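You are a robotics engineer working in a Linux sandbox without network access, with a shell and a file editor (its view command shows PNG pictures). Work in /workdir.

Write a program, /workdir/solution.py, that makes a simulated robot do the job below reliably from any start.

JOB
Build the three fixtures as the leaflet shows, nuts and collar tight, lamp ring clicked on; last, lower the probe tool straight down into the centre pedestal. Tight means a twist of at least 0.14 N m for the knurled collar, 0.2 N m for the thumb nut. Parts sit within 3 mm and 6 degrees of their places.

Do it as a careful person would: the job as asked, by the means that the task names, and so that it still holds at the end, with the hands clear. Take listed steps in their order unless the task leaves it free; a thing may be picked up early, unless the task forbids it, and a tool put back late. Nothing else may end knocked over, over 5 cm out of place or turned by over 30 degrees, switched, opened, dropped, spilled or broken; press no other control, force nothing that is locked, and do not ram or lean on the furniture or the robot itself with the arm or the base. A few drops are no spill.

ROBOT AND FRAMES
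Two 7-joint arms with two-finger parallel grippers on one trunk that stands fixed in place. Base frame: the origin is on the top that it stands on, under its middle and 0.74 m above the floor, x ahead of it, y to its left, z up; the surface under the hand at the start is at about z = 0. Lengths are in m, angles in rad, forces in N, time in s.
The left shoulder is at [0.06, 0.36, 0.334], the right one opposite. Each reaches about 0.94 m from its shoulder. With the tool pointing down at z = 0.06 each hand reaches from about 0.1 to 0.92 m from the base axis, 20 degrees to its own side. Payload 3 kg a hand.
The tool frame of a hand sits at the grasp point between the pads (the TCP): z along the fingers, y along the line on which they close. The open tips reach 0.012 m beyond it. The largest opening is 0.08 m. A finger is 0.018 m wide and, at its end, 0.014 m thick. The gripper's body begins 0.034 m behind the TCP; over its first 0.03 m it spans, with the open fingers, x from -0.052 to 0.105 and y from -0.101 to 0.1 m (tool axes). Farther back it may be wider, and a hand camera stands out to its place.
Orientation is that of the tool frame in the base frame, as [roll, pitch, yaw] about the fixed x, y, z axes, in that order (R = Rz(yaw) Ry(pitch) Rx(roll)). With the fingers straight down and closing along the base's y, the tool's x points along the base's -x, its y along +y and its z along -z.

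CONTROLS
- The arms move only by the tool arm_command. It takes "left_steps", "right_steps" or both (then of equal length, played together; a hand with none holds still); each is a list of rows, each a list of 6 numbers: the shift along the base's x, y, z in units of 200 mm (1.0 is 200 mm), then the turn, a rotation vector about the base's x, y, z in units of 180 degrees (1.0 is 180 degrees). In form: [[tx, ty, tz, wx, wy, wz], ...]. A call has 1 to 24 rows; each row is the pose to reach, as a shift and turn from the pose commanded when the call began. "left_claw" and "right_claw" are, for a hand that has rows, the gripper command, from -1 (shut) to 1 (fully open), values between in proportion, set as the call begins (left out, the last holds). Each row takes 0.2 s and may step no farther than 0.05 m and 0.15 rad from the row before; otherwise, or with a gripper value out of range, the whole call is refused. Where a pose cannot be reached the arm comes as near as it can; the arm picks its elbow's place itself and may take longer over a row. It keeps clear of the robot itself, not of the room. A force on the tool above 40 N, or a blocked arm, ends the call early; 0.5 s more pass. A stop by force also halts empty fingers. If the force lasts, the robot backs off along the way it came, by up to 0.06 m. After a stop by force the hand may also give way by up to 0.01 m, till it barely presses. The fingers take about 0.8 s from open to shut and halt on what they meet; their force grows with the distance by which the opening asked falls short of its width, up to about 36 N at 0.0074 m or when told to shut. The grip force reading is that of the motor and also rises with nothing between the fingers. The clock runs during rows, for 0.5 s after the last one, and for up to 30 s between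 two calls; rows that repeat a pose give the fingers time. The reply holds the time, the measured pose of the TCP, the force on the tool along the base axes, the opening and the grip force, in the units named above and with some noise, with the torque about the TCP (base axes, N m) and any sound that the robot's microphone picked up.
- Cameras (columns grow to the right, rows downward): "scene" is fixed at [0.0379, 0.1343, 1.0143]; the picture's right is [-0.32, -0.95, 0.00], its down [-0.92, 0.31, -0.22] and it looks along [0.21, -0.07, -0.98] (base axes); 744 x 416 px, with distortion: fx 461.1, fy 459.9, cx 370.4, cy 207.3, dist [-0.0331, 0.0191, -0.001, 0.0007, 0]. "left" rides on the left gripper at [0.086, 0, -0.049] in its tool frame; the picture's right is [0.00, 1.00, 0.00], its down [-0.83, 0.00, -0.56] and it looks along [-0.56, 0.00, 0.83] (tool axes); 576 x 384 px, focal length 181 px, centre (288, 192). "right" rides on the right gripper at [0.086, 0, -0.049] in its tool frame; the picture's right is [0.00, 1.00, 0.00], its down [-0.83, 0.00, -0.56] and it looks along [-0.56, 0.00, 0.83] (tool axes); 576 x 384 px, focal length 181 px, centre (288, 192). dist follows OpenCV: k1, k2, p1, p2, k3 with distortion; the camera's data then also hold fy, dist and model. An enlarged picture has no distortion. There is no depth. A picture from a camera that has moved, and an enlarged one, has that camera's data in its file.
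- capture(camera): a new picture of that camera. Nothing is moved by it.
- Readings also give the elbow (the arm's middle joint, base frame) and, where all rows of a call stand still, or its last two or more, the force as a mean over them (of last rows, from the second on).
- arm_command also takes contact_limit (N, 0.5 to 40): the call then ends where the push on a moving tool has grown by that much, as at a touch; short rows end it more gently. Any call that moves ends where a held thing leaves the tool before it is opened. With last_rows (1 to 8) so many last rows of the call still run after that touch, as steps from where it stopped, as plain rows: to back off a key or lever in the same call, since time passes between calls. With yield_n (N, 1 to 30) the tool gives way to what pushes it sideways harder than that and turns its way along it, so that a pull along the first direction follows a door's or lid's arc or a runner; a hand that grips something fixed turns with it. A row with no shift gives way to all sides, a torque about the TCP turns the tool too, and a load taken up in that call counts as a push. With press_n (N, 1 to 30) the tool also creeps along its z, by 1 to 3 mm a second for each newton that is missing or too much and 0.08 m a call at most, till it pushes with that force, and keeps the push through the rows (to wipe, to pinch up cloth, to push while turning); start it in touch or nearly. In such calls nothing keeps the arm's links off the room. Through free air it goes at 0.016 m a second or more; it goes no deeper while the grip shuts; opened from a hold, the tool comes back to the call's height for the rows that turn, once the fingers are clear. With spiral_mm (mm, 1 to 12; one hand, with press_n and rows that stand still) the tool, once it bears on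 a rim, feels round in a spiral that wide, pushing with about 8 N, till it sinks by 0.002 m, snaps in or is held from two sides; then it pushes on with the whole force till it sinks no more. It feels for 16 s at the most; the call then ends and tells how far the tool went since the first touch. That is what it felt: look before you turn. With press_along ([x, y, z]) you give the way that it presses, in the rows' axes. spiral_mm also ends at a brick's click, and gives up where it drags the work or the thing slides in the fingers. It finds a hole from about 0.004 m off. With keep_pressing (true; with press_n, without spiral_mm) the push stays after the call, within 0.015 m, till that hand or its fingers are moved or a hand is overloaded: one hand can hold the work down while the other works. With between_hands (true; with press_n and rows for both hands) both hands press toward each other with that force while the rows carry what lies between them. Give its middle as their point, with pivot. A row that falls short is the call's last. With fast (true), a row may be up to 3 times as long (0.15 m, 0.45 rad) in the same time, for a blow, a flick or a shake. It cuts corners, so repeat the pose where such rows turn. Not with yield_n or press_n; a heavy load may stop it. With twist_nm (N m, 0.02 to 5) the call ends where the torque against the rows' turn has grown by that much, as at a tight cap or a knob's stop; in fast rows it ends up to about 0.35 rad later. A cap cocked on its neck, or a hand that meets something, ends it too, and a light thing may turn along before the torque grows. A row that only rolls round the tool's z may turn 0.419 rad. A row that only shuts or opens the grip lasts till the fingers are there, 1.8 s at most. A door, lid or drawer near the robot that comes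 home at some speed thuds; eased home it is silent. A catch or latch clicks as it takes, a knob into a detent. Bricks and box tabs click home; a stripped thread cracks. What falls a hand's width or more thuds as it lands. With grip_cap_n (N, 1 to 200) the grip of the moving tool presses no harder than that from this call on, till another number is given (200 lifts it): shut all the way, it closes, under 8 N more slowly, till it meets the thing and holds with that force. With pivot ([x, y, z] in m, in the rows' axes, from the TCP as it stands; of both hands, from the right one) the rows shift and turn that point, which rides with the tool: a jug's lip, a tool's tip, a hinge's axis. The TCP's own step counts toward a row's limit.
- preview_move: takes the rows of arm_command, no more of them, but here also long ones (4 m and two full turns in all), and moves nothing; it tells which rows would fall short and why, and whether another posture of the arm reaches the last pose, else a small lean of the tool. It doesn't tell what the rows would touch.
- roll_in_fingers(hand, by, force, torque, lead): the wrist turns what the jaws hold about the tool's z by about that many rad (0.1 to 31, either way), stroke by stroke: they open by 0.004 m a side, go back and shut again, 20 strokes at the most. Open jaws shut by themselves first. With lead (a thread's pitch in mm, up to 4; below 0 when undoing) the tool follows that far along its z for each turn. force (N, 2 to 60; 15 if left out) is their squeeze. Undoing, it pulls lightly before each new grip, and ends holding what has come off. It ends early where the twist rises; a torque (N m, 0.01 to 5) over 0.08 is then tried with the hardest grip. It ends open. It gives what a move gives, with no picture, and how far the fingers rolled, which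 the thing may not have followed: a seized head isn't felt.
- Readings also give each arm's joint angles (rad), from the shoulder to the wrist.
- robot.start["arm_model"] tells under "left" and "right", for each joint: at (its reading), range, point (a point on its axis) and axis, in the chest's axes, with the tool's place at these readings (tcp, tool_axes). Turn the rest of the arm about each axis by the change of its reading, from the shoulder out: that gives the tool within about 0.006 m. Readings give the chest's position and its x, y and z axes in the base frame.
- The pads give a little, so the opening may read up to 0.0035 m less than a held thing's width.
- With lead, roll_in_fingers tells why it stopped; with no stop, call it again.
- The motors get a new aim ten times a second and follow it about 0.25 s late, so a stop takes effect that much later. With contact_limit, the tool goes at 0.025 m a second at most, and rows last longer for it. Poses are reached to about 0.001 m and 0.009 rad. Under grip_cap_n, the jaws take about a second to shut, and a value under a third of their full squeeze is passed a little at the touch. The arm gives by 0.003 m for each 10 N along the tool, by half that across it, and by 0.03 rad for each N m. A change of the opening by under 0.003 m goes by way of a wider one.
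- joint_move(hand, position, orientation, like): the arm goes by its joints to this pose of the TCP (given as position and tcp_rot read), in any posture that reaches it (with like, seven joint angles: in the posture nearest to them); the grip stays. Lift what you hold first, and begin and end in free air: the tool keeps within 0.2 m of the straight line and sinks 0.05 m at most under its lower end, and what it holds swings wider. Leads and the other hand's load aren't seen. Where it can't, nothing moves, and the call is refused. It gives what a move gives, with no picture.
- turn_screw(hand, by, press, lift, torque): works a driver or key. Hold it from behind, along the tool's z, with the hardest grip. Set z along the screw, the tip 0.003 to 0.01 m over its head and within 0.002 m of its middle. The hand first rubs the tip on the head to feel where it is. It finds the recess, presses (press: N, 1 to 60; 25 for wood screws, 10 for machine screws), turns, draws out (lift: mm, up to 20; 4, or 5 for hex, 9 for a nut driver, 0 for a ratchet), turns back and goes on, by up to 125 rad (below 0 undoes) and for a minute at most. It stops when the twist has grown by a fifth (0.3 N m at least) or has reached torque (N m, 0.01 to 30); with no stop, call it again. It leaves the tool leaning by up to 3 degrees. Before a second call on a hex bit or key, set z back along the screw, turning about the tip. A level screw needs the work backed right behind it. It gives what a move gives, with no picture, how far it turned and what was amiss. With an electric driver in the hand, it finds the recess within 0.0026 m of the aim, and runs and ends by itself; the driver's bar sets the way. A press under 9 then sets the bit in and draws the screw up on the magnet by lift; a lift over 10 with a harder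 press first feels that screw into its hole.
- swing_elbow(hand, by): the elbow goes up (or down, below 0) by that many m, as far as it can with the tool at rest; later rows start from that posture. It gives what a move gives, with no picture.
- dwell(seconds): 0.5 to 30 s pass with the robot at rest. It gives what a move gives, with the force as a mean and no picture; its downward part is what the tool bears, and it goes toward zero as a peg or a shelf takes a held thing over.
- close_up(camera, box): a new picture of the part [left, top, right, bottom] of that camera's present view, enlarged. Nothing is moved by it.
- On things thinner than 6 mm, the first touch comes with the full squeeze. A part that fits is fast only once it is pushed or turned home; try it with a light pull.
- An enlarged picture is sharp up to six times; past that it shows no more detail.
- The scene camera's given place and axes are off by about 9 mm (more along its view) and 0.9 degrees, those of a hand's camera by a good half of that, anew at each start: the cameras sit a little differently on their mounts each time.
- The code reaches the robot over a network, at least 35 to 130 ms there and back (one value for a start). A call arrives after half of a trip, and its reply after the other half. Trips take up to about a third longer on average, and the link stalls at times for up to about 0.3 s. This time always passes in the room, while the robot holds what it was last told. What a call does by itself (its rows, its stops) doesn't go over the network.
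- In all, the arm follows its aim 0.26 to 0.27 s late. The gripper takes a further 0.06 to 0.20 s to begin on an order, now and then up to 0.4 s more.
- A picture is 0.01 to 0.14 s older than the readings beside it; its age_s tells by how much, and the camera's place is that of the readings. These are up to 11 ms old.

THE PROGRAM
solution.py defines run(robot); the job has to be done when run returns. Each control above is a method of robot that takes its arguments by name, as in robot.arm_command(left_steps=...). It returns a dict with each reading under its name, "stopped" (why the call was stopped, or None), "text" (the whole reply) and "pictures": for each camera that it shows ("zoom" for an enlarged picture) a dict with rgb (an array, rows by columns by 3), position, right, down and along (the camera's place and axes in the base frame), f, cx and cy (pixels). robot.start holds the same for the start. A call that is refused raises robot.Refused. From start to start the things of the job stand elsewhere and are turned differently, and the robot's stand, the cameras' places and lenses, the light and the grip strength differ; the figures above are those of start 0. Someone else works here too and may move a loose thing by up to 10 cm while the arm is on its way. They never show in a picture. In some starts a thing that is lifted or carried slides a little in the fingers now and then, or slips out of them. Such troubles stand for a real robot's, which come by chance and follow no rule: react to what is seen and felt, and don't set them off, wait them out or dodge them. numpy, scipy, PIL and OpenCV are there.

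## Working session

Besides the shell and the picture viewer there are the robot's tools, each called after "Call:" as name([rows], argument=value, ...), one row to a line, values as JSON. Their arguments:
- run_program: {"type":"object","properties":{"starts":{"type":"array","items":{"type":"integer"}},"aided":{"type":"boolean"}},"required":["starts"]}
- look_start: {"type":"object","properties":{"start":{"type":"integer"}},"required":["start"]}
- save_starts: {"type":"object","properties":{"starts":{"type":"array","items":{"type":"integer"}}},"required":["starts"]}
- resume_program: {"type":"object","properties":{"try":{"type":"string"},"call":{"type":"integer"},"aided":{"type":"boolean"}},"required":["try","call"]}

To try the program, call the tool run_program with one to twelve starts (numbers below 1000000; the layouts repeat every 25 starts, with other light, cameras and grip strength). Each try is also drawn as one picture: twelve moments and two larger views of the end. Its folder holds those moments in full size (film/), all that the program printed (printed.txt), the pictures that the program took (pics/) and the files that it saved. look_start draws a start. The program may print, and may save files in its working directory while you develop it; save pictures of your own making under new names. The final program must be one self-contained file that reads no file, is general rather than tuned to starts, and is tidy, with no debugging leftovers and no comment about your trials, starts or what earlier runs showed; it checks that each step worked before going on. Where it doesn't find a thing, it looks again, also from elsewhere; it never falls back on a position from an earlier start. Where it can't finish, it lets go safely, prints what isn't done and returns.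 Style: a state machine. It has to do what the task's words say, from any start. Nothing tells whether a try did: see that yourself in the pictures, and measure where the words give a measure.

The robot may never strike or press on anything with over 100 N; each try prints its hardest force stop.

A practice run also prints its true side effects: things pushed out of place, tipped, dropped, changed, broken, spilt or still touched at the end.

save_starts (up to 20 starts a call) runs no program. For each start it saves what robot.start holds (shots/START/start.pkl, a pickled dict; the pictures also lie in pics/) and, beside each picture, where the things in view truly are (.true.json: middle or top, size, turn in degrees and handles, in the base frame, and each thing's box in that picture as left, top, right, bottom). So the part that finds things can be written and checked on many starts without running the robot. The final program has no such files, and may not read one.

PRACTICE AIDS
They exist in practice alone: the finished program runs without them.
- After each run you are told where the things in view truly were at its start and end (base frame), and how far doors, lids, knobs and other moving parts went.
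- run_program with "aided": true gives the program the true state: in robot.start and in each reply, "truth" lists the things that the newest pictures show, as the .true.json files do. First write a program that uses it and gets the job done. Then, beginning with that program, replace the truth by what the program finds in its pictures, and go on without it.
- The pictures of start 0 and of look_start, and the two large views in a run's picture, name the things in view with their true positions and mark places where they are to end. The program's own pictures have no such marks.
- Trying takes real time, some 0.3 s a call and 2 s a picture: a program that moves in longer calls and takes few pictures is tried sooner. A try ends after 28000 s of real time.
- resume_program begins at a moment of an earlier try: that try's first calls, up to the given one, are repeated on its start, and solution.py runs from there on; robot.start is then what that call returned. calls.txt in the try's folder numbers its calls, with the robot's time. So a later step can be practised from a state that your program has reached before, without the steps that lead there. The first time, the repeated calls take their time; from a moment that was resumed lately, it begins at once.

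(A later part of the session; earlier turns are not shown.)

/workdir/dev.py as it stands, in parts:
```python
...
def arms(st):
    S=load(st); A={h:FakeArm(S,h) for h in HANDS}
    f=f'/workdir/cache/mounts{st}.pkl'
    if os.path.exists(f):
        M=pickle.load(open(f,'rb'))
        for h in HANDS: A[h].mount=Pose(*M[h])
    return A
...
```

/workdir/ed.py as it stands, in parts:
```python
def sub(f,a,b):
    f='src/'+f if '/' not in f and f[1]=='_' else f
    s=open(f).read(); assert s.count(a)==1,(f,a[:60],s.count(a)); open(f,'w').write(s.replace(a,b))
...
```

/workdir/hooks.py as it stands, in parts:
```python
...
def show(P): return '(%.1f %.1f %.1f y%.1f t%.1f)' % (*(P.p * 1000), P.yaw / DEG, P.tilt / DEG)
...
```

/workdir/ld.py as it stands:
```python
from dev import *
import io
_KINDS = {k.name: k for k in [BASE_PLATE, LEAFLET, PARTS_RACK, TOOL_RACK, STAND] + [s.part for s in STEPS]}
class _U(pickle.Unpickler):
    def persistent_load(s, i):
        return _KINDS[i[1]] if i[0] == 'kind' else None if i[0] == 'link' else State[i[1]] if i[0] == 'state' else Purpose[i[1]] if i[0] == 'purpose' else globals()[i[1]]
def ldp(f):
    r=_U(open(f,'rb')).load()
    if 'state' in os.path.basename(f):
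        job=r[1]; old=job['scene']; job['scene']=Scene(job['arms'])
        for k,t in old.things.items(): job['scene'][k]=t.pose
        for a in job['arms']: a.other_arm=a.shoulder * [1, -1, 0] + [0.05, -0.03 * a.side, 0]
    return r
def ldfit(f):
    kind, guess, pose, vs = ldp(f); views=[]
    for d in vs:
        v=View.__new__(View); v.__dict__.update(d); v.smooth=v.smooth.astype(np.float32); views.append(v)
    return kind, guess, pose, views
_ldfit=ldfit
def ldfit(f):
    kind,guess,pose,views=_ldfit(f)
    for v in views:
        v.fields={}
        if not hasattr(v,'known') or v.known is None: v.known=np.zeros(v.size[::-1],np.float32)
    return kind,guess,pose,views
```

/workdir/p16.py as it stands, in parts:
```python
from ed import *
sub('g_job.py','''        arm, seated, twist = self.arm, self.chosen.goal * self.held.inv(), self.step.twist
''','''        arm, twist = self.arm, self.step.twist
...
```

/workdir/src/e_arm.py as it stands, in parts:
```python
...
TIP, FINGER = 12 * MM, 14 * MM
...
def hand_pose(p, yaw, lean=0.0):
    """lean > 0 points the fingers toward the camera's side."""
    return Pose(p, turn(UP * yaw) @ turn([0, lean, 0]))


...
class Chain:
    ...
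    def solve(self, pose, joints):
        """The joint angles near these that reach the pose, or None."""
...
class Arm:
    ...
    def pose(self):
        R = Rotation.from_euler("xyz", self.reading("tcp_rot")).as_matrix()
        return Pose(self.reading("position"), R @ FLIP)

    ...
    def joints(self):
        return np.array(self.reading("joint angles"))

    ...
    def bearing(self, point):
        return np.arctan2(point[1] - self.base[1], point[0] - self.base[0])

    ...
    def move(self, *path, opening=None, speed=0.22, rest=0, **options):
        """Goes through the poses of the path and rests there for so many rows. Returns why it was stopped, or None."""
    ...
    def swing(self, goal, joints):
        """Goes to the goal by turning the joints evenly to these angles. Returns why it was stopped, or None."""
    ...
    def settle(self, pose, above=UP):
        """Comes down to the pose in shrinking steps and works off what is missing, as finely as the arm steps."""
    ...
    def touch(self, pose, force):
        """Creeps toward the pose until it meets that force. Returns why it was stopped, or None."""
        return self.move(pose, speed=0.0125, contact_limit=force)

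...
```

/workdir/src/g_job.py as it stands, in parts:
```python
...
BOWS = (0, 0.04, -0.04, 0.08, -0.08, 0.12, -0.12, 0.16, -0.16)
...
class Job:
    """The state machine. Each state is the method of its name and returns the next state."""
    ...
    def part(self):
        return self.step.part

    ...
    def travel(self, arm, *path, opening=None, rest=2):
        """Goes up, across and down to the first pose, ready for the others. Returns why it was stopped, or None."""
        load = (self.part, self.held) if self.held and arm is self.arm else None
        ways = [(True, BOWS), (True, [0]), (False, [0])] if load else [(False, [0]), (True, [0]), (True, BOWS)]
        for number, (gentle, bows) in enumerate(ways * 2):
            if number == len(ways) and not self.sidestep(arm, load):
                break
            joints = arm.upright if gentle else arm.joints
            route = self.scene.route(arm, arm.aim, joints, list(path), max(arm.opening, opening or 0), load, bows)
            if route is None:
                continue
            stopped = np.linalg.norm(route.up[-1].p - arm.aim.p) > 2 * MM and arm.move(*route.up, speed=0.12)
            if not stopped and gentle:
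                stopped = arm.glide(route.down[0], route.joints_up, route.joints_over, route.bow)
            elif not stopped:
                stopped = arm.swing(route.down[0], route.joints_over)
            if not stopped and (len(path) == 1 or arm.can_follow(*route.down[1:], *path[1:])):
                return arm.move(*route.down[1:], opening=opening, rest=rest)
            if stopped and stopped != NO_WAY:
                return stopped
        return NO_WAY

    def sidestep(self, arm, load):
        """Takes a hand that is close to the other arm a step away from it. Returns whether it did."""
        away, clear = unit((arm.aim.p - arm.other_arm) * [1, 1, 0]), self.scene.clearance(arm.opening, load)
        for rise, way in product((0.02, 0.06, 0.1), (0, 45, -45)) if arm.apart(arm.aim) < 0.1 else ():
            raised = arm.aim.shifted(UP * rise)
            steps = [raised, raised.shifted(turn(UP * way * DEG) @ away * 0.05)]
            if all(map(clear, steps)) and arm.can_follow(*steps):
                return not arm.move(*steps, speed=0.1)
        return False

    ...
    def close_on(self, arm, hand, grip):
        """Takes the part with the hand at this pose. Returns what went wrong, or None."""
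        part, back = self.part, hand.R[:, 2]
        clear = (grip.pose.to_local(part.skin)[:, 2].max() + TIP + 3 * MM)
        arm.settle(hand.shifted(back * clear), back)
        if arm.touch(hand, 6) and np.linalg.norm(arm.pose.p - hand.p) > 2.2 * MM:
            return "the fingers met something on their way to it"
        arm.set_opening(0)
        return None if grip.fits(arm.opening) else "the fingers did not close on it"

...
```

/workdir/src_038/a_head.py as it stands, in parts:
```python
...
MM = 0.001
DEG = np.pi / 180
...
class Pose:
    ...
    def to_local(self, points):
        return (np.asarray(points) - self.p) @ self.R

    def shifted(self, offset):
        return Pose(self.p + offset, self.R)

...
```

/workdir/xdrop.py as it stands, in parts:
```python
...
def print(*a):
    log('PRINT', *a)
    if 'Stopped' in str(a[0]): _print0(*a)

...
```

```bash
cd /workdir; ./ls1 runs/040_start7 runs/040_start5; for d in runs/040_start7 runs/040_start5; do grep -A40 "NEXT_STEP second" $d/log.txt | cut -c1-250; echo; done
```

```text
== runs/040_start7
S30 169s nest base: dragR search×2 insp dragR search×2 insp fetchR seatL
S69 498s second thumb nut: fetchR fetchR fetchR fetchR fetchR fetchR fetchR fetchR fetchR fetchR fetchR fetchR fetchR fetchR fetchR fetchR fetchR fetchR fetchR fetchR fetchR fetchR fetchR fetchR fetchR fetchR fetchR fetchR fetchR fetchR fetchR fetchR fetchR fetchR fetchR fetchR fetchR fetchR fetchR fetchR fetchR fetchR fetchR fetchR fetchR fetchR dragR dragR dragR dragR dragR dragR dragR dragR dragR dragR dragR dragR dragR dragR [there is no way to gri] insp [there is no way to gri] insp [there is no way to gri] insp [there is no way to gri] GIVEUP(S197)
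== runs/040_start5
S30 162s nest base: seatL [slipped out of fingers] search×2 insp refused seatL [fingers met something ] insp seatL [fingers met something ] insp refused fetchL seatL
S73 475s second thumb nut: fetchR fetchR fetchR fetchR fetchR fetchR fetchR fetchR fetchR fetchR fetchR fetchR fetchR fetchR fetchR fetchR fetchR fetchR fetchR fetchR fetchR fetchR fetchR fetchR fetchR fetchR fetchR fetchR fetchR fetchR fetchR fetchR fetchR fetchR fetchR fetchR fetchR fetchR fetchR fetchR fetchR fetchR fetchR fetchR fetchR fetchR fetchR fetchR fetchR fetchR fetchR fetchR fetchR fetchR fetchR fetchR fetchR fetchR fetchR fetchR [there is no way to gri] insp [there is no way to gri] insp [there is no way to gri] insp [there is no way to gri] GIVEUP(S201)
S69 #206 NEXT_STEP second thumb nut real 498 
S70 #206 PLAN second thumb nut real 498 
S71 #206 APPROACH second thumb nut real 501 right grip (0.0 0.0 23.9 y0.0 t25.0) w24 goal (440.0 -175.0 0.0 y29.0 t0.0) FETCH
   #207 t602 l4   -> (308.3 35.7 162.9 y164.6 t0.7) o38.7 F[0.3, 0.6, -0.7] T[-0.03, -0.02, 0.01] q[-1.0,0.3,1.9,2.7,-0.5,0.6,-2.1] 
   #208 preview left hand would fall short: row 15, 16, 17 (row 15: joint 2, 7 at its end (1 is at the shoulder); short by 0.018 m and 2.269 rad; another posture of t
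   #209 preview left hand would fall short: row 20, 21, 22 (row 20: joint 2, 7 at its end (1 is at the shoulder); short by 0.014 m and 2.339 rad; another posture of t
S72 #209 PLAN second thumb nut real 507 
S73 #209 APPROACH second thumb nut real 509 right grip (0.0 0.0 23.9 y-15.0 t25.0) w24 goal (440.0 -175.0 0.0 y29.0 t0.0) FETCH
   #210 t608 l2   -> (309.0 35.1 175.4 y164.5 t0.6) o38.7 F[0.1, 0.4, -0.4] T[0.01, -0.04, 0.0] q[-1.1,0.3,1.9,2.7,-0.5,0.6,-2.1] 
   #211 preview left hand would fall short: row 15, 16, 17 (row 15: joint 2, 7 at its end (1 is at the shoulder); short by 0.017 m and 2.269 rad; another posture of t
   #212 preview left hand would fall short: row 20, 21, 22 (row 20: joint 2, 7 at its end (1 is at the shoulder); short by 0.014 m and 2.339 rad; another posture of t
S74 #212 PLAN second thumb nut real 515 
S75 #212 APPROACH second thumb nut real 517 right grip (0.0 0.0 23.9 y15.0 t25.0) w24 goal (440.0 -175.0 0.0 y29.0 t0.0) FETCH
   #213 preview left hand would fall short: row 15, 16, 17 (row 15: joint 2, 7 at its end (1 is at the shoulder); short by 0.017 m and 2.269 rad; another posture of t
   #214 preview left hand would fall short: row 20, 21, 22 (row 20: joint 2, 7 at its end (1 is at the shoulder); short by 0.014 m and 2.339 rad; another posture of t
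S76 #214 PLAN second thumb nut real 522 
S77 #214 APPROACH second thumb nut real 524 right grip (0.0 0.0 23.9 y-30.0 t25.0) w24 goal (440.0 -175.0 0.0 y29.0 t0.0) FETCH
   #215 preview left hand would fall short: row 15, 16, 17 (row 15: joint 2, 7 at its end (1 is at the shoulder); short by 0.017 m and 2.269 rad; another posture of t
   #216 preview left hand would fall short: row 20, 21, 22 (row 20: joint 2, 7 at its end (1 is at the shoulder); short by 0.014 m and 2.339 rad; another posture of t
S78 #216 PLAN second thumb nut real 530 
S79 #216 APPROACH second thumb nut real 533 right grip (0.0 0.0 23.9 y-45.0 t25.0) w24 goal (440.0 -175.0 0.0 y119.0 t0.0) FETCH
   #217 preview left hand would fall short: row 15, 16, 17 (row 15: joint 2, 7 at its end (1 is at the shoulder); short by 0.017 m and 2.269 rad; another posture of t
   #218 preview left hand would fall short: row 20, 21, 22 (row 20: joint 2, 7 at its end (1 is at the shoulder); short by 0.014 m and 2.339 rad; another posture of t
S80 #218 PLAN second thumb nut real 539 
S81 #218 APPROACH second thumb nut real 543 right grip (0.0 0.0 23.8 y0.0 t35.0) w24 goal (440.0 -175.0 0.0 y29.0 t0.0) FETCH
   #219 preview left hand would fall short: row 15, 16, 17 (row 15: joint 2, 7 at its end (1 is at the shoulder); short by 0.017 m and 2.269 rad; another posture of t
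   #220 preview left hand would fall short: row 20, 21, 22 (row 20: joint 2, 7 at its end (1 is at the shoulder); short by 0.014 m and 2.339 rad; another posture of t
S82 #220 PLAN second thumb nut real 549 
S83 #220 APPROACH second thumb nut real 552 right grip (0.0 0.0 23.8 y-15.0 t35.0) w24 goal (440.0 -175.0 0.0 y119.0 t0.0) FETCH
   #221 preview left hand would fall short: row 15, 16, 17 (row 15: joint 2, 7 at its end (1 is at the shoulder); short by 0.017 m and 2.269 rad; another posture of t
   #222 preview left hand would fall short: row 20, 21, 22 (row 20: joint 2, 7 at its end (1 is at the shoulder); short by 0.014 m and 2.339 rad; another posture of t
S84 #222 PLAN second thumb nut real 558 
S85 #222 APPROACH second thumb nut real 561 right grip (0.0 0.0 23.8 y15.0 t35.0) w24 goal (440.0 -175.0 0.0 y29.0 t0.0) FETCH
   #223 preview left hand would fall short: row 15, 16, 17 (row 15: joint 2, 7 at its end (1 is at the shoulder); short by 0.017 m and 2.269 rad; another posture of t
   #224 preview left hand would fall short: row 20, 21, 22 (row 20: joint 2, 7 at its end (1 is at the shoulder); short by 0.014 m and 2.339 rad; another posture of t
S86 #224 PLAN second thumb nut real 567 
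S87 #224 APPROACH second thumb nut real 570 right grip (0.0 0.0 23.8 y-30.0 t35.0) w24 goal (440.0 -175.0 0.0 y29.0 t0.0) FETCH
   #225 preview left hand would fall short: row 15, 16, 17 (row 15: joint 2, 7 at its end (1 is at the shoulder); short by 0.017 m and 2.269 rad; another posture of t
   #226 preview left hand would fall short: row 20, 21, 22 (row 20: joint 2, 7 at its end (1 is at the shoulder); short by 0.014 m and 2.339 rad; another posture of t
S88 #226 PLAN second thumb nut real 576 
S89 #226 APPROACH second thumb nut real 579 right grip (0.0 0.0 23.8 y-45.0 t35.0) w24 goal (440.0 -175.0 0.0 y119.0 t0.0) FETCH

S73 #248 NEXT_STEP second thumb nut real 475 
S74 #248 PLAN second thumb nut real 475 
S75 #248 APPROACH second thumb nut real 476 right grip (0.0 0.0 22.5 y0.0 t0.0) w24 goal (415.0 -175.0 0.0 y36.2 t0.0) FETCH
   #249 t621 l5   -> (310.9 36.4 186.0 y157.5 t0.3) o38.3 F[-0.4, -0.9, -0.9] T[0.03, -0.02, 0.0] q[-1.1,0.4,2.0,2.7,-0.5,0.7,-2.2] 
   #250 preview left hand would fall short: row 14, 15, 16, 17 (row 14: joint 2, 7 at its end (1 is at the shoulder); short by 0.018 m and 2.426 rad; another posture 
   #251 preview left hand would fall short: row 19, 20, 21, 22 (row 19: joint 2, 7 at its end (1 is at the shoulder); short by 0.011 m and 2.513 rad; another posture 
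S76 #251 PLAN second thumb nut real 483 
S77 #251 APPROACH second thumb nut real 484 right grip (0.0 0.0 22.5 y15.0 t0.0) w24 goal (415.0 -175.0 0.0 y36.2 t0.0) FETCH
   #252 preview left hand would fall short: row 14, 15, 16, 17 (row 14: joint 2, 7 at its end (1 is at the shoulder); short by 0.018 m and 2.426 rad; another posture 
   #253 preview left hand would fall short: row 19, 20, 21, 22 (row 19: joint 2, 7 at its end (1 is at the shoulder); short by 0.011 m and 2.513 rad; another posture 
S78 #253 PLAN second thumb nut real 488 
S79 #253 APPROACH second thumb nut real 491 right grip (0.0 0.0 22.5 y-60.0 t0.0) w24 goal (190.0 -50.0 0.0 y76.0 t0.0) FETCH
   #254 preview left hand would fall short: row 14, 15, 16, 17 (row 14: joint 2, 7 at its end (1 is at the shoulder); short by 0.018 m and 2.426 rad; another posture 
   #255 preview left hand would fall short: row 19, 20, 21, 22 (row 19: joint 2, 7 at its end (1 is at the shoulder); short by 0.011 m and 2.513 rad; another posture 
S80 #255 PLAN second thumb nut real 496 
S81 #255 APPROACH second thumb nut real 498 right grip (0.0 0.0 23.6 y0.0 t15.0) w24 goal (415.0 -175.0 0.0 y36.2 t0.0) FETCH
   #256 preview left hand would fall short: row 14, 15, 16, 17 (row 14: joint 2, 7 at its end (1 is at the shoulder); short by 0.018 m and 2.426 rad; another posture 
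   #257 preview left hand would fall short: row 19, 20, 21, 22 (row 19: joint 2, 7 at its end (1 is at the shoulder); short by 0.011 m and 2.513 rad; another posture 
S82 #257 PLAN second thumb nut real 502 
S83 #257 APPROACH second thumb nut real 504 right grip (0.0 0.0 23.6 y-15.0 t15.0) w24 goal (415.0 -175.0 0.0 y36.2 t0.0) FETCH
   #258 preview left hand would fall short: row 14, 15, 16, 17 (row 14: joint 2, 7 at its end (1 is at the shoulder); short by 0.018 m and 2.426 rad; another posture 
   #259 preview left hand would fall short: row 19, 20, 21, 22 (row 19: joint 2, 7 at its end (1 is at the shoulder); short by 0.011 m and 2.513 rad; another posture 
S84 #259 PLAN second thumb nut real 508 
S85 #259 APPROACH second thumb nut real 511 right grip (0.0 0.0 23.6 y15.0 t15.0) w24 goal (415.0 -175.0 0.0 y36.2 t0.0) FETCH
   #260 preview left hand would fall short: row 14, 15, 16, 17 (row 14: joint 2, 7 at its end (1 is at the shoulder); short by 0.018 m and 2.426 rad; another posture 
   #261 preview left hand would fall short: row 19, 20, 21, 22 (row 19: joint 2, 7 at its end (1 is at the shoulder); short by 0.011 m and 2.513 rad; another posture 
S86 #261 PLAN second thumb nut real 516 
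S87 #261 APPROACH second thumb nut real 519 right grip (0.0 0.0 23.6 y15.0 t15.0) w24 goal (415.0 -175.0 0.0 y36.2 t0.0) FETCH
   #262 preview left hand would fall short: row 14, 15, 16, 17 (row 14: joint 2, 7 at its end (1 is at the shoulder); short by 0.018 m and 2.426 rad; another posture 
   #263 preview left hand would fall short: row 19, 20, 21, 22 (row 19: joint 2, 7 at its end (1 is at the shoulder); short by 0.011 m and 2.513 rad; another posture 
S88 #263 PLAN second thumb nut real 523 
S89 #263 APPROACH second thumb nut real 525 right grip (0.0 0.0 23.6 y-30.0 t15.0) w24 goal (415.0 -150.0 0.0 y39.3 t0.0) FETCH
   #264 preview left hand would fall short: row 14, 15, 16, 17 (row 14: joint 2, 7 at its end (1 is at the shoulder); short by 0.018 m and 2.426 rad; another posture 
   #265 preview left hand would fall short: row 19, 20, 21, 22 (row 19: joint 2, 7 at its end (1 is at the shoulder); short by 0.011 m and 2.513 rad; another posture 
S90 #265 PLAN second thumb nut real 529 
S91 #265 APPROACH second thumb nut real 532 right grip (0.0 0.0 23.6 y-45.0 t15.0) w24 goal (190.0 -50.0 0.0 y76.0 t0.0) FETCH
   #266 preview left hand would fall short: row 14, 15, 16, 17 (row 14: joint 2, 7 at its end (1 is at the shoulder); short by 0.018 m and 2.426 rad; another posture 
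   #267 preview left hand would fall short: row 19, 20, 21, 22 (row 19: joint 2, 7 at its end (1 is at the shoulder); short by 0.011 m and 2.513 rad; another posture 
S92 #267 PLAN second thumb nut real 537 
S93 #267 APPROACH second thumb nut real 540 right grip (0.0 0.0 23.6 y30.0 t15.0) w24 goal (415.0 -150.0 0.0 y129.3 t0.0) FETCH
   #268 preview left hand would fall short: row 14, 15, 16, 17 (row 14: joint 2, 7 at its end (1 is at the shoulder); short by 0.018 m and 2.426 rad; another posture 
```

```bash
cd /workdir && cat > p17.py <<'E'
from ed import *
sub('g_job.py','''        ways = [(True, BOWS), (True, [0]), (False, [0])] if load''','''        if abs(arm.joints[2]) > 0.8 and not load:
            self.untangle(arm)
        ways = [(True, BOWS), (True, [0]), (False, [0])] if load''')
sub('g_job.py','''    def sidestep(self, arm, load):''','''    def untangle(self, arm):
        """Brings an elbow that has wandered to the side upright again, with the hand well above the table."""
        for back in (0, 0.05, 0.1):
            point = np.r_[arm.aim.p[:2], max(arm.aim.p[2], 0.2)] - [back, 0, 0]
            route = self.scene.route(arm, arm.aim, arm.joints, [hand_pose(point, arm.bearing(point))], arm.opening)
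            if route and not (arm.move(*route.up, speed=0.12) or arm.swing(route.down[0], route.joints_over)):
                return

    def sidestep(self, arm, load):''')
E
python3 p17.py; cat > t12.py <<'E'
from ld import *
st,keep,_=ldp('runs/038_start7/state075.pkl'); job=Job.__new__(Job); job.__dict__.update(keep)
arm=job.arms[0]
for aim,q in ((arm.aim,[-0.2,0.3,1.0,2.7,-0.6,0.4,-2.0]),(hand_pose((0.309,0.035,0.175),164.5*DEG),[-1.1,0.3,1.9,2.7,-0.5,0.6,-2.1]),(hand_pose((0.31,-0.209,0.094),106*DEG),[0.4,0.8,0.9,1.9,-0.8,0.8,-2.8])):
  arm.aim=aim; q=arm.chain.solve(aim,np.array(q))
  for back in (0,0.05,0.1):
    point = np.r_[arm.aim.p[:2], max(arm.aim.p[2], 0.2)] - [back, 0, 0]
    r=job.scene.route(arm,arm.aim,q,[hand_pose(point, arm.bearing(point))],0.037)
    if r:
        w=arm.ways(r.joints_up,r.joints_over,7,[r.bow])[0]; print(back,show(r.up[1]),r.joints_over,[np.round(h.p*1000).astype(int).tolist() for h in w])
    else: print(back,None)
E
python3 t12.py; ./lq runs/040_start5 "APPROACH nest" 60
```

```text
0 (310.0 35.5 94.0 yaw 167.4 tilt 0.7) [ 0.91 -0.19 -0.    2.67 -0.    0.66 -0.  ] [[310, 35, 94], [316, 50, 93], [322, 58, 103], [327, 60, 122], [327, 55, 146], [322, 47, 173], [310, 36, 200]]
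0.05 (310.0 35.5 94.0 yaw 167.4 tilt 0.7) [ 1.02 -0.28 -0.    2.76 -0.    0.66 -0.  ] [[310, 35, 94], [308, 51, 92], [307, 59, 103], [305, 60, 123], [297, 55, 148], [282, 46, 174], [260, 35, 199]]
0.1 (310.0 35.5 94.0 yaw 167.4 tilt 0.7) [ 1.14 -0.35 -0.    2.83 -0.    0.66 -0.  ] [[310, 35, 94], [300, 51, 92], [293, 59, 104], [283, 59, 125], [267, 53, 151], [243, 45, 176], [210, 35, 200]]
0 (309.0 35.0 175.0 yaw 164.5 tilt 0.0) [ 0.92 -0.19 -0.    2.67 -0.    0.66 -0.  ] [[309, 35, 175], [293, 51, 132], [291, 66, 111], [298, 74, 112], [309, 70, 132], [313, 55, 164], [309, 35, 200]]
0.05 (309.0 35.0 175.0 yaw 164.5 tilt 0.0) [ 1.02 -0.28 -0.    2.76 -0.    0.66 -0.  ] [[309, 35, 175], [284, 54, 127], [276, 72, 106], [278, 80, 109], [282, 74, 131], [277, 57, 165], [259, 35, 199]]
0.1 (309.0 35.0 175.0 yaw 164.5 tilt 0.0) [ 1.14 -0.35 -0.    2.83 -0.    0.66 -0.  ] [[309, 35, 175], [275, 56, 124], [262, 76, 102], [259, 84, 108], [256, 76, 133], [240, 57, 167], [209, 35, 200]]
0 (310.0 -209.0 94.0 yaw 106.0 tilt 0.0) [ 1.16  0.37  0.    1.92  0.    0.85 -0.  ] [[310, -209, 94], [305, -199, 86], [305, -193, 89], [307, -192, 104], [310, -195, 129], [311, -201, 161], [310, -209, 200]]
0.05 (310.0 -209.0 94.0 yaw 106.0 tilt 0.0) [ 1.23  0.32 -0.    2.    0.    0.82 -0.  ] [[310, -209, 94], [295, -200, 86], [286, -194, 90], [281, -193, 105], [275, -195, 130], [269, -201, 162], [260, -208, 200]]
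0.1 (310.0 -209.0 94.0 yaw 106.0 tilt 0.0) [ 1.31  0.28 -0.    2.06  0.    0.8  -0.  ] [[310, -209, 94], [286, -201, 86], [268, -196, 90], [255, -195, 106], [241, -198, 131], [227, -203, 163], [210, -209, 200]]
S32 #95 APPROACH nest base left w52 goal (309.9 -171.7 11.7 y-90.0 t0.0) SEAT
  FIT13 refine nest base sup 0.68 n298 d=[ 0.65 -0.7  -0.28] (181.3 -206.6 -0.2 y97.6 t0.3)
  *#109 t201 l9   -> (300.3 -141.3 68.4 y-89.8 t0.1) o0.0 F[-1.0, 0.8, -0.3] the held thing left the tool
PRINT nest base: it slipped out of the fingers
S36 #110 SEARCH nest base 
  FIT14 refine nest base sup 0.46 n803 d=[-1.79 -0.13 -0.08] (308.1 -171.9 11.6 y-90.1 t0.0)
  FIT15 refine nest base sup 0.20 n741 d=[0.28 2.18 0.  ] (181.5 -204.3 -0.2 y-85.1 t0.2)
  *leads [ 228 -187   11] t1
S37 #121 SEARCH nest base 
S38 #121 INSPECT nest base 
  *REFUSED joint_move it found no way there; nothing moved
  FIT16 refine nest base sup 0.55 n543 d=[-0.65 -1.02  0.07] (227.1 -188.2 4.3 y-84.9 t2.0)
  FIT17 refine nest base sup 0.35 n543 d=[-0.51 -1.59  0.08] (227.2 -188.8 4.3 y94.9 t2.0)
  FIT18 refine nest base sup 0.48 n379 d=[-0.45 -1.53  0.07] (226.8 -188.6 16.9 y55.9 t178.0)
  FIT19 refine nest base sup 0.57 n379 d=[-0.5  -1.36  0.09] (226.8 -188.4 16.9 y-125.4 t178.0)
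S40 #133 APPROACH nest base left w52 goal (309.9 -171.7 11.7 y-90.0 t0.0) SEAT
  FIT22 refine nest base sup 0.63 n298 d=[ 0.05  0.1  -0.1 ] (229.1 -187.6 6.9 y95.0 t15.5)
  *#139 t258 l6  {cl: 6} -> (225.0 -188.2 23.6 y-84.9 t15.3) o59.6 F[0.8, 0.4, 1.4] TOUCH
PRINT nest base: the fingers met something on their way to it
S42 #141 INSPECT nest base 
  *#142 t262 l7   -> (212.5 -189.1 71.3 y-84.9 t15.4) o59.7 F[-0.3, 0.0, 0.6] left hand out of reach, approached as far as the arm can: row 1 (row 1: the arm would meet the other arm; short by 0.012 m and 0.0 r
  *#143 t264 l7   -> (212.6 -189.2 71.4 y-84.9 t15.4) o59.7 F[-1.0, 0.4, 0.4] left hand out of reach, approached as far as the arm can: row 1 (row 1: the arm would meet the other arm; short by 0.016 m and 0.0 r
  FIT24 refine nest base sup 0.60 n542 d=[-0.03  0.05  0.1 ] (229.0 -187.6 7.0 y94.8 t15.5)
  FIT25 refine nest base sup 0.75 n378 d=[0.   0.06 0.04] (225.7 -187.9 19.1 y96.8 t164.5)
S44 #159 APPROACH nest base left w52 goal (309.9 -171.7 11.7 y-90.0 t0.0) SEAT
  FIT29 refine nest base sup 0.66 n298 d=[ 0.    0.15 -0.16] (229.0 -187.5 6.9 y94.9 t15.5)
  *#165 t312 l6  {cl: 6} -> (221.5 -154.0 23.8 y-85.0 t15.5) o59.6 F[-0.8, 1.0, 0.5] TOUCH
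PRINT nest base: the fingers met something on their way to it
S46 #167 INSPECT nest base 
  *REFUSED joint_move it found no way there; nothing moved
  FIT31 refine nest base sup 0.60 n542 d=[-0.03 -0.19  0.03] (229.0 -187.7 6.9 y94.8 t15.5)
  FIT32 refine nest base sup 0.75 n378 d=[ 0.   -0.15 -0.02] (225.7 -188.0 19.0 y96.3 t164.5)
S48 #184 APPROACH nest base left w52 goal (190.0 -50.0 0.0 y-90.0 t0.0) FETCH
  FIT36 refine nest base sup 0.65 n298 d=[ 0.15  0.12 -0.14] (229.1 -187.6 6.8 y94.9 t15.6)
  *#197 t371 l6  {cl: 3} -> (190.0 -49.9 19.7 y-90.0 t15.1) o51.5 F[-0.3, -0.3, 0.4] TOUCH
S51 #197 RELEASE nest base height 0.11
S54 #200 APPROACH nest base left w52 goal (309.9 -171.7 11.7 y-90.0 t0.0) SEAT
  FIT39 refine nest base sup 0.68 n298 d=[ 0.16  0.36 -0.1 ] (189.6 -50.6 -0.2 y89.9 t0.2)
    slid 0.97 0.98 [ 0.13 -0.05 -0.  ] [-0.05  0.3  -0.03]
  *#215 t394 l14  {cl: 7} -> (310.1 -171.6 27.0 y-89.9 t0.1) o51.3 F[1.4, -0.2, 0.0] TOUCH
S59 #215 RELEASE nest base height 0.12
S64 #218 APPROACH first thumb nut left w24 goal (309.9 36.5 24.0 y-45.0 t0.0) SEAT
    slid 0.97 0.98 [ 0.64 -0.05 -0.65] [-0.01 -0.36  0.  ]
  *#235 t424 l9  {cl: 7} -> (310.0 36.2 50.8 y-45.0 t0.1) o24.1 F[-1.0, 0.0, 1.5] TOUCH
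  *#236 t428 l19  {press_n: 4, press_along: [0, 0, -1], twist_nm: 0.2} -> (310.2 36.1 50.4 y169.9 t0.2) o24.1 F[-1.6, 1.3, 3.6] 
  *#239 t471 l0 roll_in_fingers {by: 10, force: 20, torque: 0.3, lead: 1.0} -> (310.3 37.0 43.0 y136.8 t0.3) o38.4 F[-0.1, 0.7, -0.4] fingers rolled: 10.001 | strokes: 5
  *#241 t512 l0 roll_in_fingers {by: 10, force: 20, torque: 0.3, lead: 1.0} -> (310.0 36.5 43.2 y103.7 t0.2) o38.4 F[-0.3, 0.3, -0.1] fingers rolled: 10.001 | strokes: 4
  *#243 t562 l0 roll_in_fingers {by: 10, force: 20, torque: 0.3, lead: 1.0} -> (310.3 36.2 44.0 y-109.4 t0.4) o38.2 F[-0.5, 0.8, -0.3] fingers rolled: 10.001 | strokes: 5
  *#245 t613 l0 roll_in_fingers {by: 10, force: 20, torque: 0.3, lead: 1.0} -> (309.8 36.3 45.2 y157.5 t0.3) o38.3 F[0.1, 0.2, 0.0] fingers rolled: 7.889 | strokes: 7 | stopped: the twist at the wrist rose to t
S70 #245 RELEASE first thumb nut height 0.89
S75 #248 APPROACH second thumb nut right w24 goal (415.0 -175.0 0.0 y36.2 t0.0) FETCH
   #250 preview left hand would fall short: row 14, 15, 16, 17 (row 14: joint 2, 7 at its end (1 is at the shoulder); short by 0.018 m and 2.426 rad; another posture 
   #251 preview left hand would fall short: row 19, 20, 21, 22 (row 19: joint 2, 7 at its end (1 is at the shoulder); short by 0.011 m and 2.513 rad; another posture 
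S77 #251 APPROACH second thumb nut right w24 goal (415.0 -175.0 0.0 y36.2 t0.0) FETCH
   #252 preview left hand would fall short: row 14, 15, 16, 17 (row 14: joint 2, 7 at its end (1 is at the shoulder); short by 0.018 m and 2.426 rad; another posture 
   #253 preview left hand would fall short: row 19, 20, 21, 22 (row 19: joint 2, 7 at its end (1 is at the shoulder); short by 0.011 m and 2.513 rad; another posture 
S79 #253 APPROACH second thumb nut right w24 goal (190.0 -50.0 0.0 y76.0 t0.0) FETCH
   #254 preview left hand would fall short: row 14, 15, 16, 17 (row 14: joint 2, 7 at its end (1 is at the shoulder); short by 0.018 m and 2.426 rad; another posture 
   #255 preview left hand would fall short: row 19, 20, 21, 22 (row 19: joint 2, 7 at its end (1 is at the shoulder); short by 0.011 m and 2.513 rad; another posture 
S81 #255 APPROACH second thumb nut right w24 goal (415.0 -175.0 0.0 y36.2 t0.0) FETCH
```

```bash
cd /workdir && cat > p18.py <<'E'
from ed import *
sub('g_job.py','''        clear = (grip.pose.to_local(part.skin)[:, 2].max() + TIP + 3 * MM)
        arm.settle(hand.shifted(back * clear), back)
        if arm.touch(hand, 6) and np.linalg.norm(arm.pose.p - hand.p) > 2.2 * MM:''','''        overlap = grip.pose.to_local(part.skin)[:, 2].max() + TIP
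        arm.settle(hand.shifted(back * (overlap + 3 * MM)), back)
        if arm.touch(hand, 6) and np.linalg.norm(arm.pose.p - hand.p) > np.clip(overlap / 3, 2.2 * MM, 4 * MM):''')
E
python3 p18.py; ./build.sh
```

```text
(no output)
```

Call:
run_program(starts=[7,5])

```text
start 7: the program ran to its end; ended at 2749 s after 1361 calls; force stops 0; side effects: none; picture: runs/041_start7/film.png
truly, at the start (base frame, m): rotary base middle [0.267, 0.237, 0.009], turned -90.0 degrees; steel plate middle [0.347, 0.206, 0.011], turned -91.0 degrees; chrome barrel middle [0.405, 0.288, 0.022], turned -90.0 degrees; blue ring middle [0.144, 0.238, 0.005], turned -102.0 degrees; brass core middle [0.405, 0.246, 0.02], turned -90.0 degrees; trial key tool middle [0.405, -0.325, 0.056], turned -90.0 degrees; pedestal block middle [0.293, -0.416, 0.02], turned -111.0 degrees; green cell middle [0.311, 0.366, 0.013], turned -97.0 degrees; spring contact middle [0.405, 0.204, 0.024], turned -90.0 degrees; pedestal barrel middle [0.405, 0.162, 0.035], turned -90.0 degrees; trial probe tool middle [0.405, -0.269, 0.047], turned -90.0 degrees; nest base middle [0.185, -0.333, 0.006], turned -84.0 degrees; reader housing middle [0.319, -0.294, 0.007], turned -96.0 degrees; trial stylus tool middle [0.405, -0.381, 0.047], turned -90.0 degrees; knurled collar middle [0.322, 0.32, 0.007], turned -55.0 degrees; lamp ring middle [0.179, 0.384, 0.005], turned -117.0 degrees
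truly, at the end (base frame, m): rotary base middle [0.31, 0.068, 0.021], turned -90.0 degrees; steel plate middle [0.31, 0.082, 0.027], turned -90.0 degrees; chrome barrel middle [0.31, 0.082, 0.034], turned -90.0 degrees; blue ring middle [0.311, 0.082, 0.034], turned -118.0 degrees; brass core middle [0.31, 0.081, 0.045], turned -89.0 degrees; trial key tool middle [0.405, -0.325, 0.056], turned -90.0 degrees; pedestal block middle [0.321, -0.05, 0.032], turned -89.0 degrees; green cell middle [0.346, -0.049, 0.031], turned -145.0 degrees; spring contact middle [0.31, -0.049, 0.042], turned -179.0 degrees; pedestal barrel middle [0.31, -0.049, 0.063], turned -89.0 degrees; trial probe tool middle [0.405, -0.269, 0.047], turned -90.0 degrees; nest base middle [0.31, -0.172, 0.018], turned -90.0 degrees; reader housing middle [0.319, -0.294, 0.007], turned -96.0 degrees; trial stylus tool middle [0.405, -0.381, 0.047], turned -90.0 degrees; knurled collar middle [0.31, -0.05, 0.053], turned -54.0 degrees; lamp ring middle [0.214, -0.025, 0.005], turned 103.0 degrees
second thumb nut: it slipped out of the fingers
lamp ring: there is no way to grip it
lamp ring: it is not where it was
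Stopped at the lamp ring: it was not found.
Not done: lamp ring, reader housing, key tool, stylus tool, probe tool

start 5: the program ran to its end; ended at 1505 s after 629 calls; force stops 1, the hardest at 40 N; side effects: none; picture: runs/041_start5/film.png
truly, at the start (base frame, m): rotary base middle [0.251, 0.222, 0.009], turned -98.0 degrees; steel plate middle [0.326, 0.18, 0.009], turned -56.0 degrees; chrome barrel middle [0.405, 0.288, 0.022], turned -90.0 degrees; blue ring middle [0.181, 0.248, 0.005], turned -110.0 degrees; brass core middle [0.405, 0.246, 0.02], turned -90.0 degrees; trial key tool middle [0.405, -0.325, 0.056], turned -90.0 degrees; pedestal block middle [0.315, -0.455, 0.02], turned -116.0 degrees; green cell middle [0.297, 0.307, 0.013], turned -64.0 degrees; spring contact middle [0.405, 0.204, 0.024], turned -90.0 degrees; pedestal barrel middle [0.405, 0.162, 0.035], turned -90.0 degrees; trial probe tool middle [0.405, -0.269, 0.047], turned -90.0 degrees; nest base middle [0.181, -0.207, 0.006], turned -82.0 degrees; reader housing middle [0.296, -0.298, 0.007], turned -102.0 degrees; trial stylus tool middle [0.405, -0.381, 0.047], turned -90.0 degrees; knurled collar middle [0.339, 0.34, 0.007], turned -97.0 degrees; lamp ring middle [0.305, 0.419, 0.005], turned -95.0 degrees
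truly, at the end (base frame, m): rotary base middle [0.31, 0.068, 0.021], turned -90.0 degrees; steel plate middle [0.31, 0.082, 0.027], turned -90.0 degrees; chrome barrel middle [0.31, 0.082, 0.034], turned -89.0 degrees; blue ring middle [0.31, 0.081, 0.034], turned -51.0 degrees; brass core middle [0.31, 0.082, 0.045], turned -87.0 degrees; trial key tool middle [0.31, 0.082, 0.07], turned -90.0 degrees; pedestal block middle [0.321, -0.05, 0.032], turned -89.0 degrees; green cell middle [0.346, -0.049, 0.031], turned -122.0 degrees; spring contact middle [0.31, -0.049, 0.042], turned -148.0 degrees; pedestal barrel middle [0.31, -0.049, 0.063], turned -102.0 degrees; trial probe tool middle [0.309, -0.05, 0.094], turned -90.0 degrees; nest base middle [0.31, -0.172, 0.018], turned -90.0 degrees; reader housing middle [0.311, -0.156, 0.028], turned -90.0 degrees; trial stylus tool middle [0.316, -0.172, 0.057], turned -90.0 degrees; knurled collar middle [0.31, -0.05, 0.053], turned -90.0 degrees; lamp ring middle [0.31, -0.049, 0.092], turned -169.0 degrees
rotary base: it slipped out of the fingers
```

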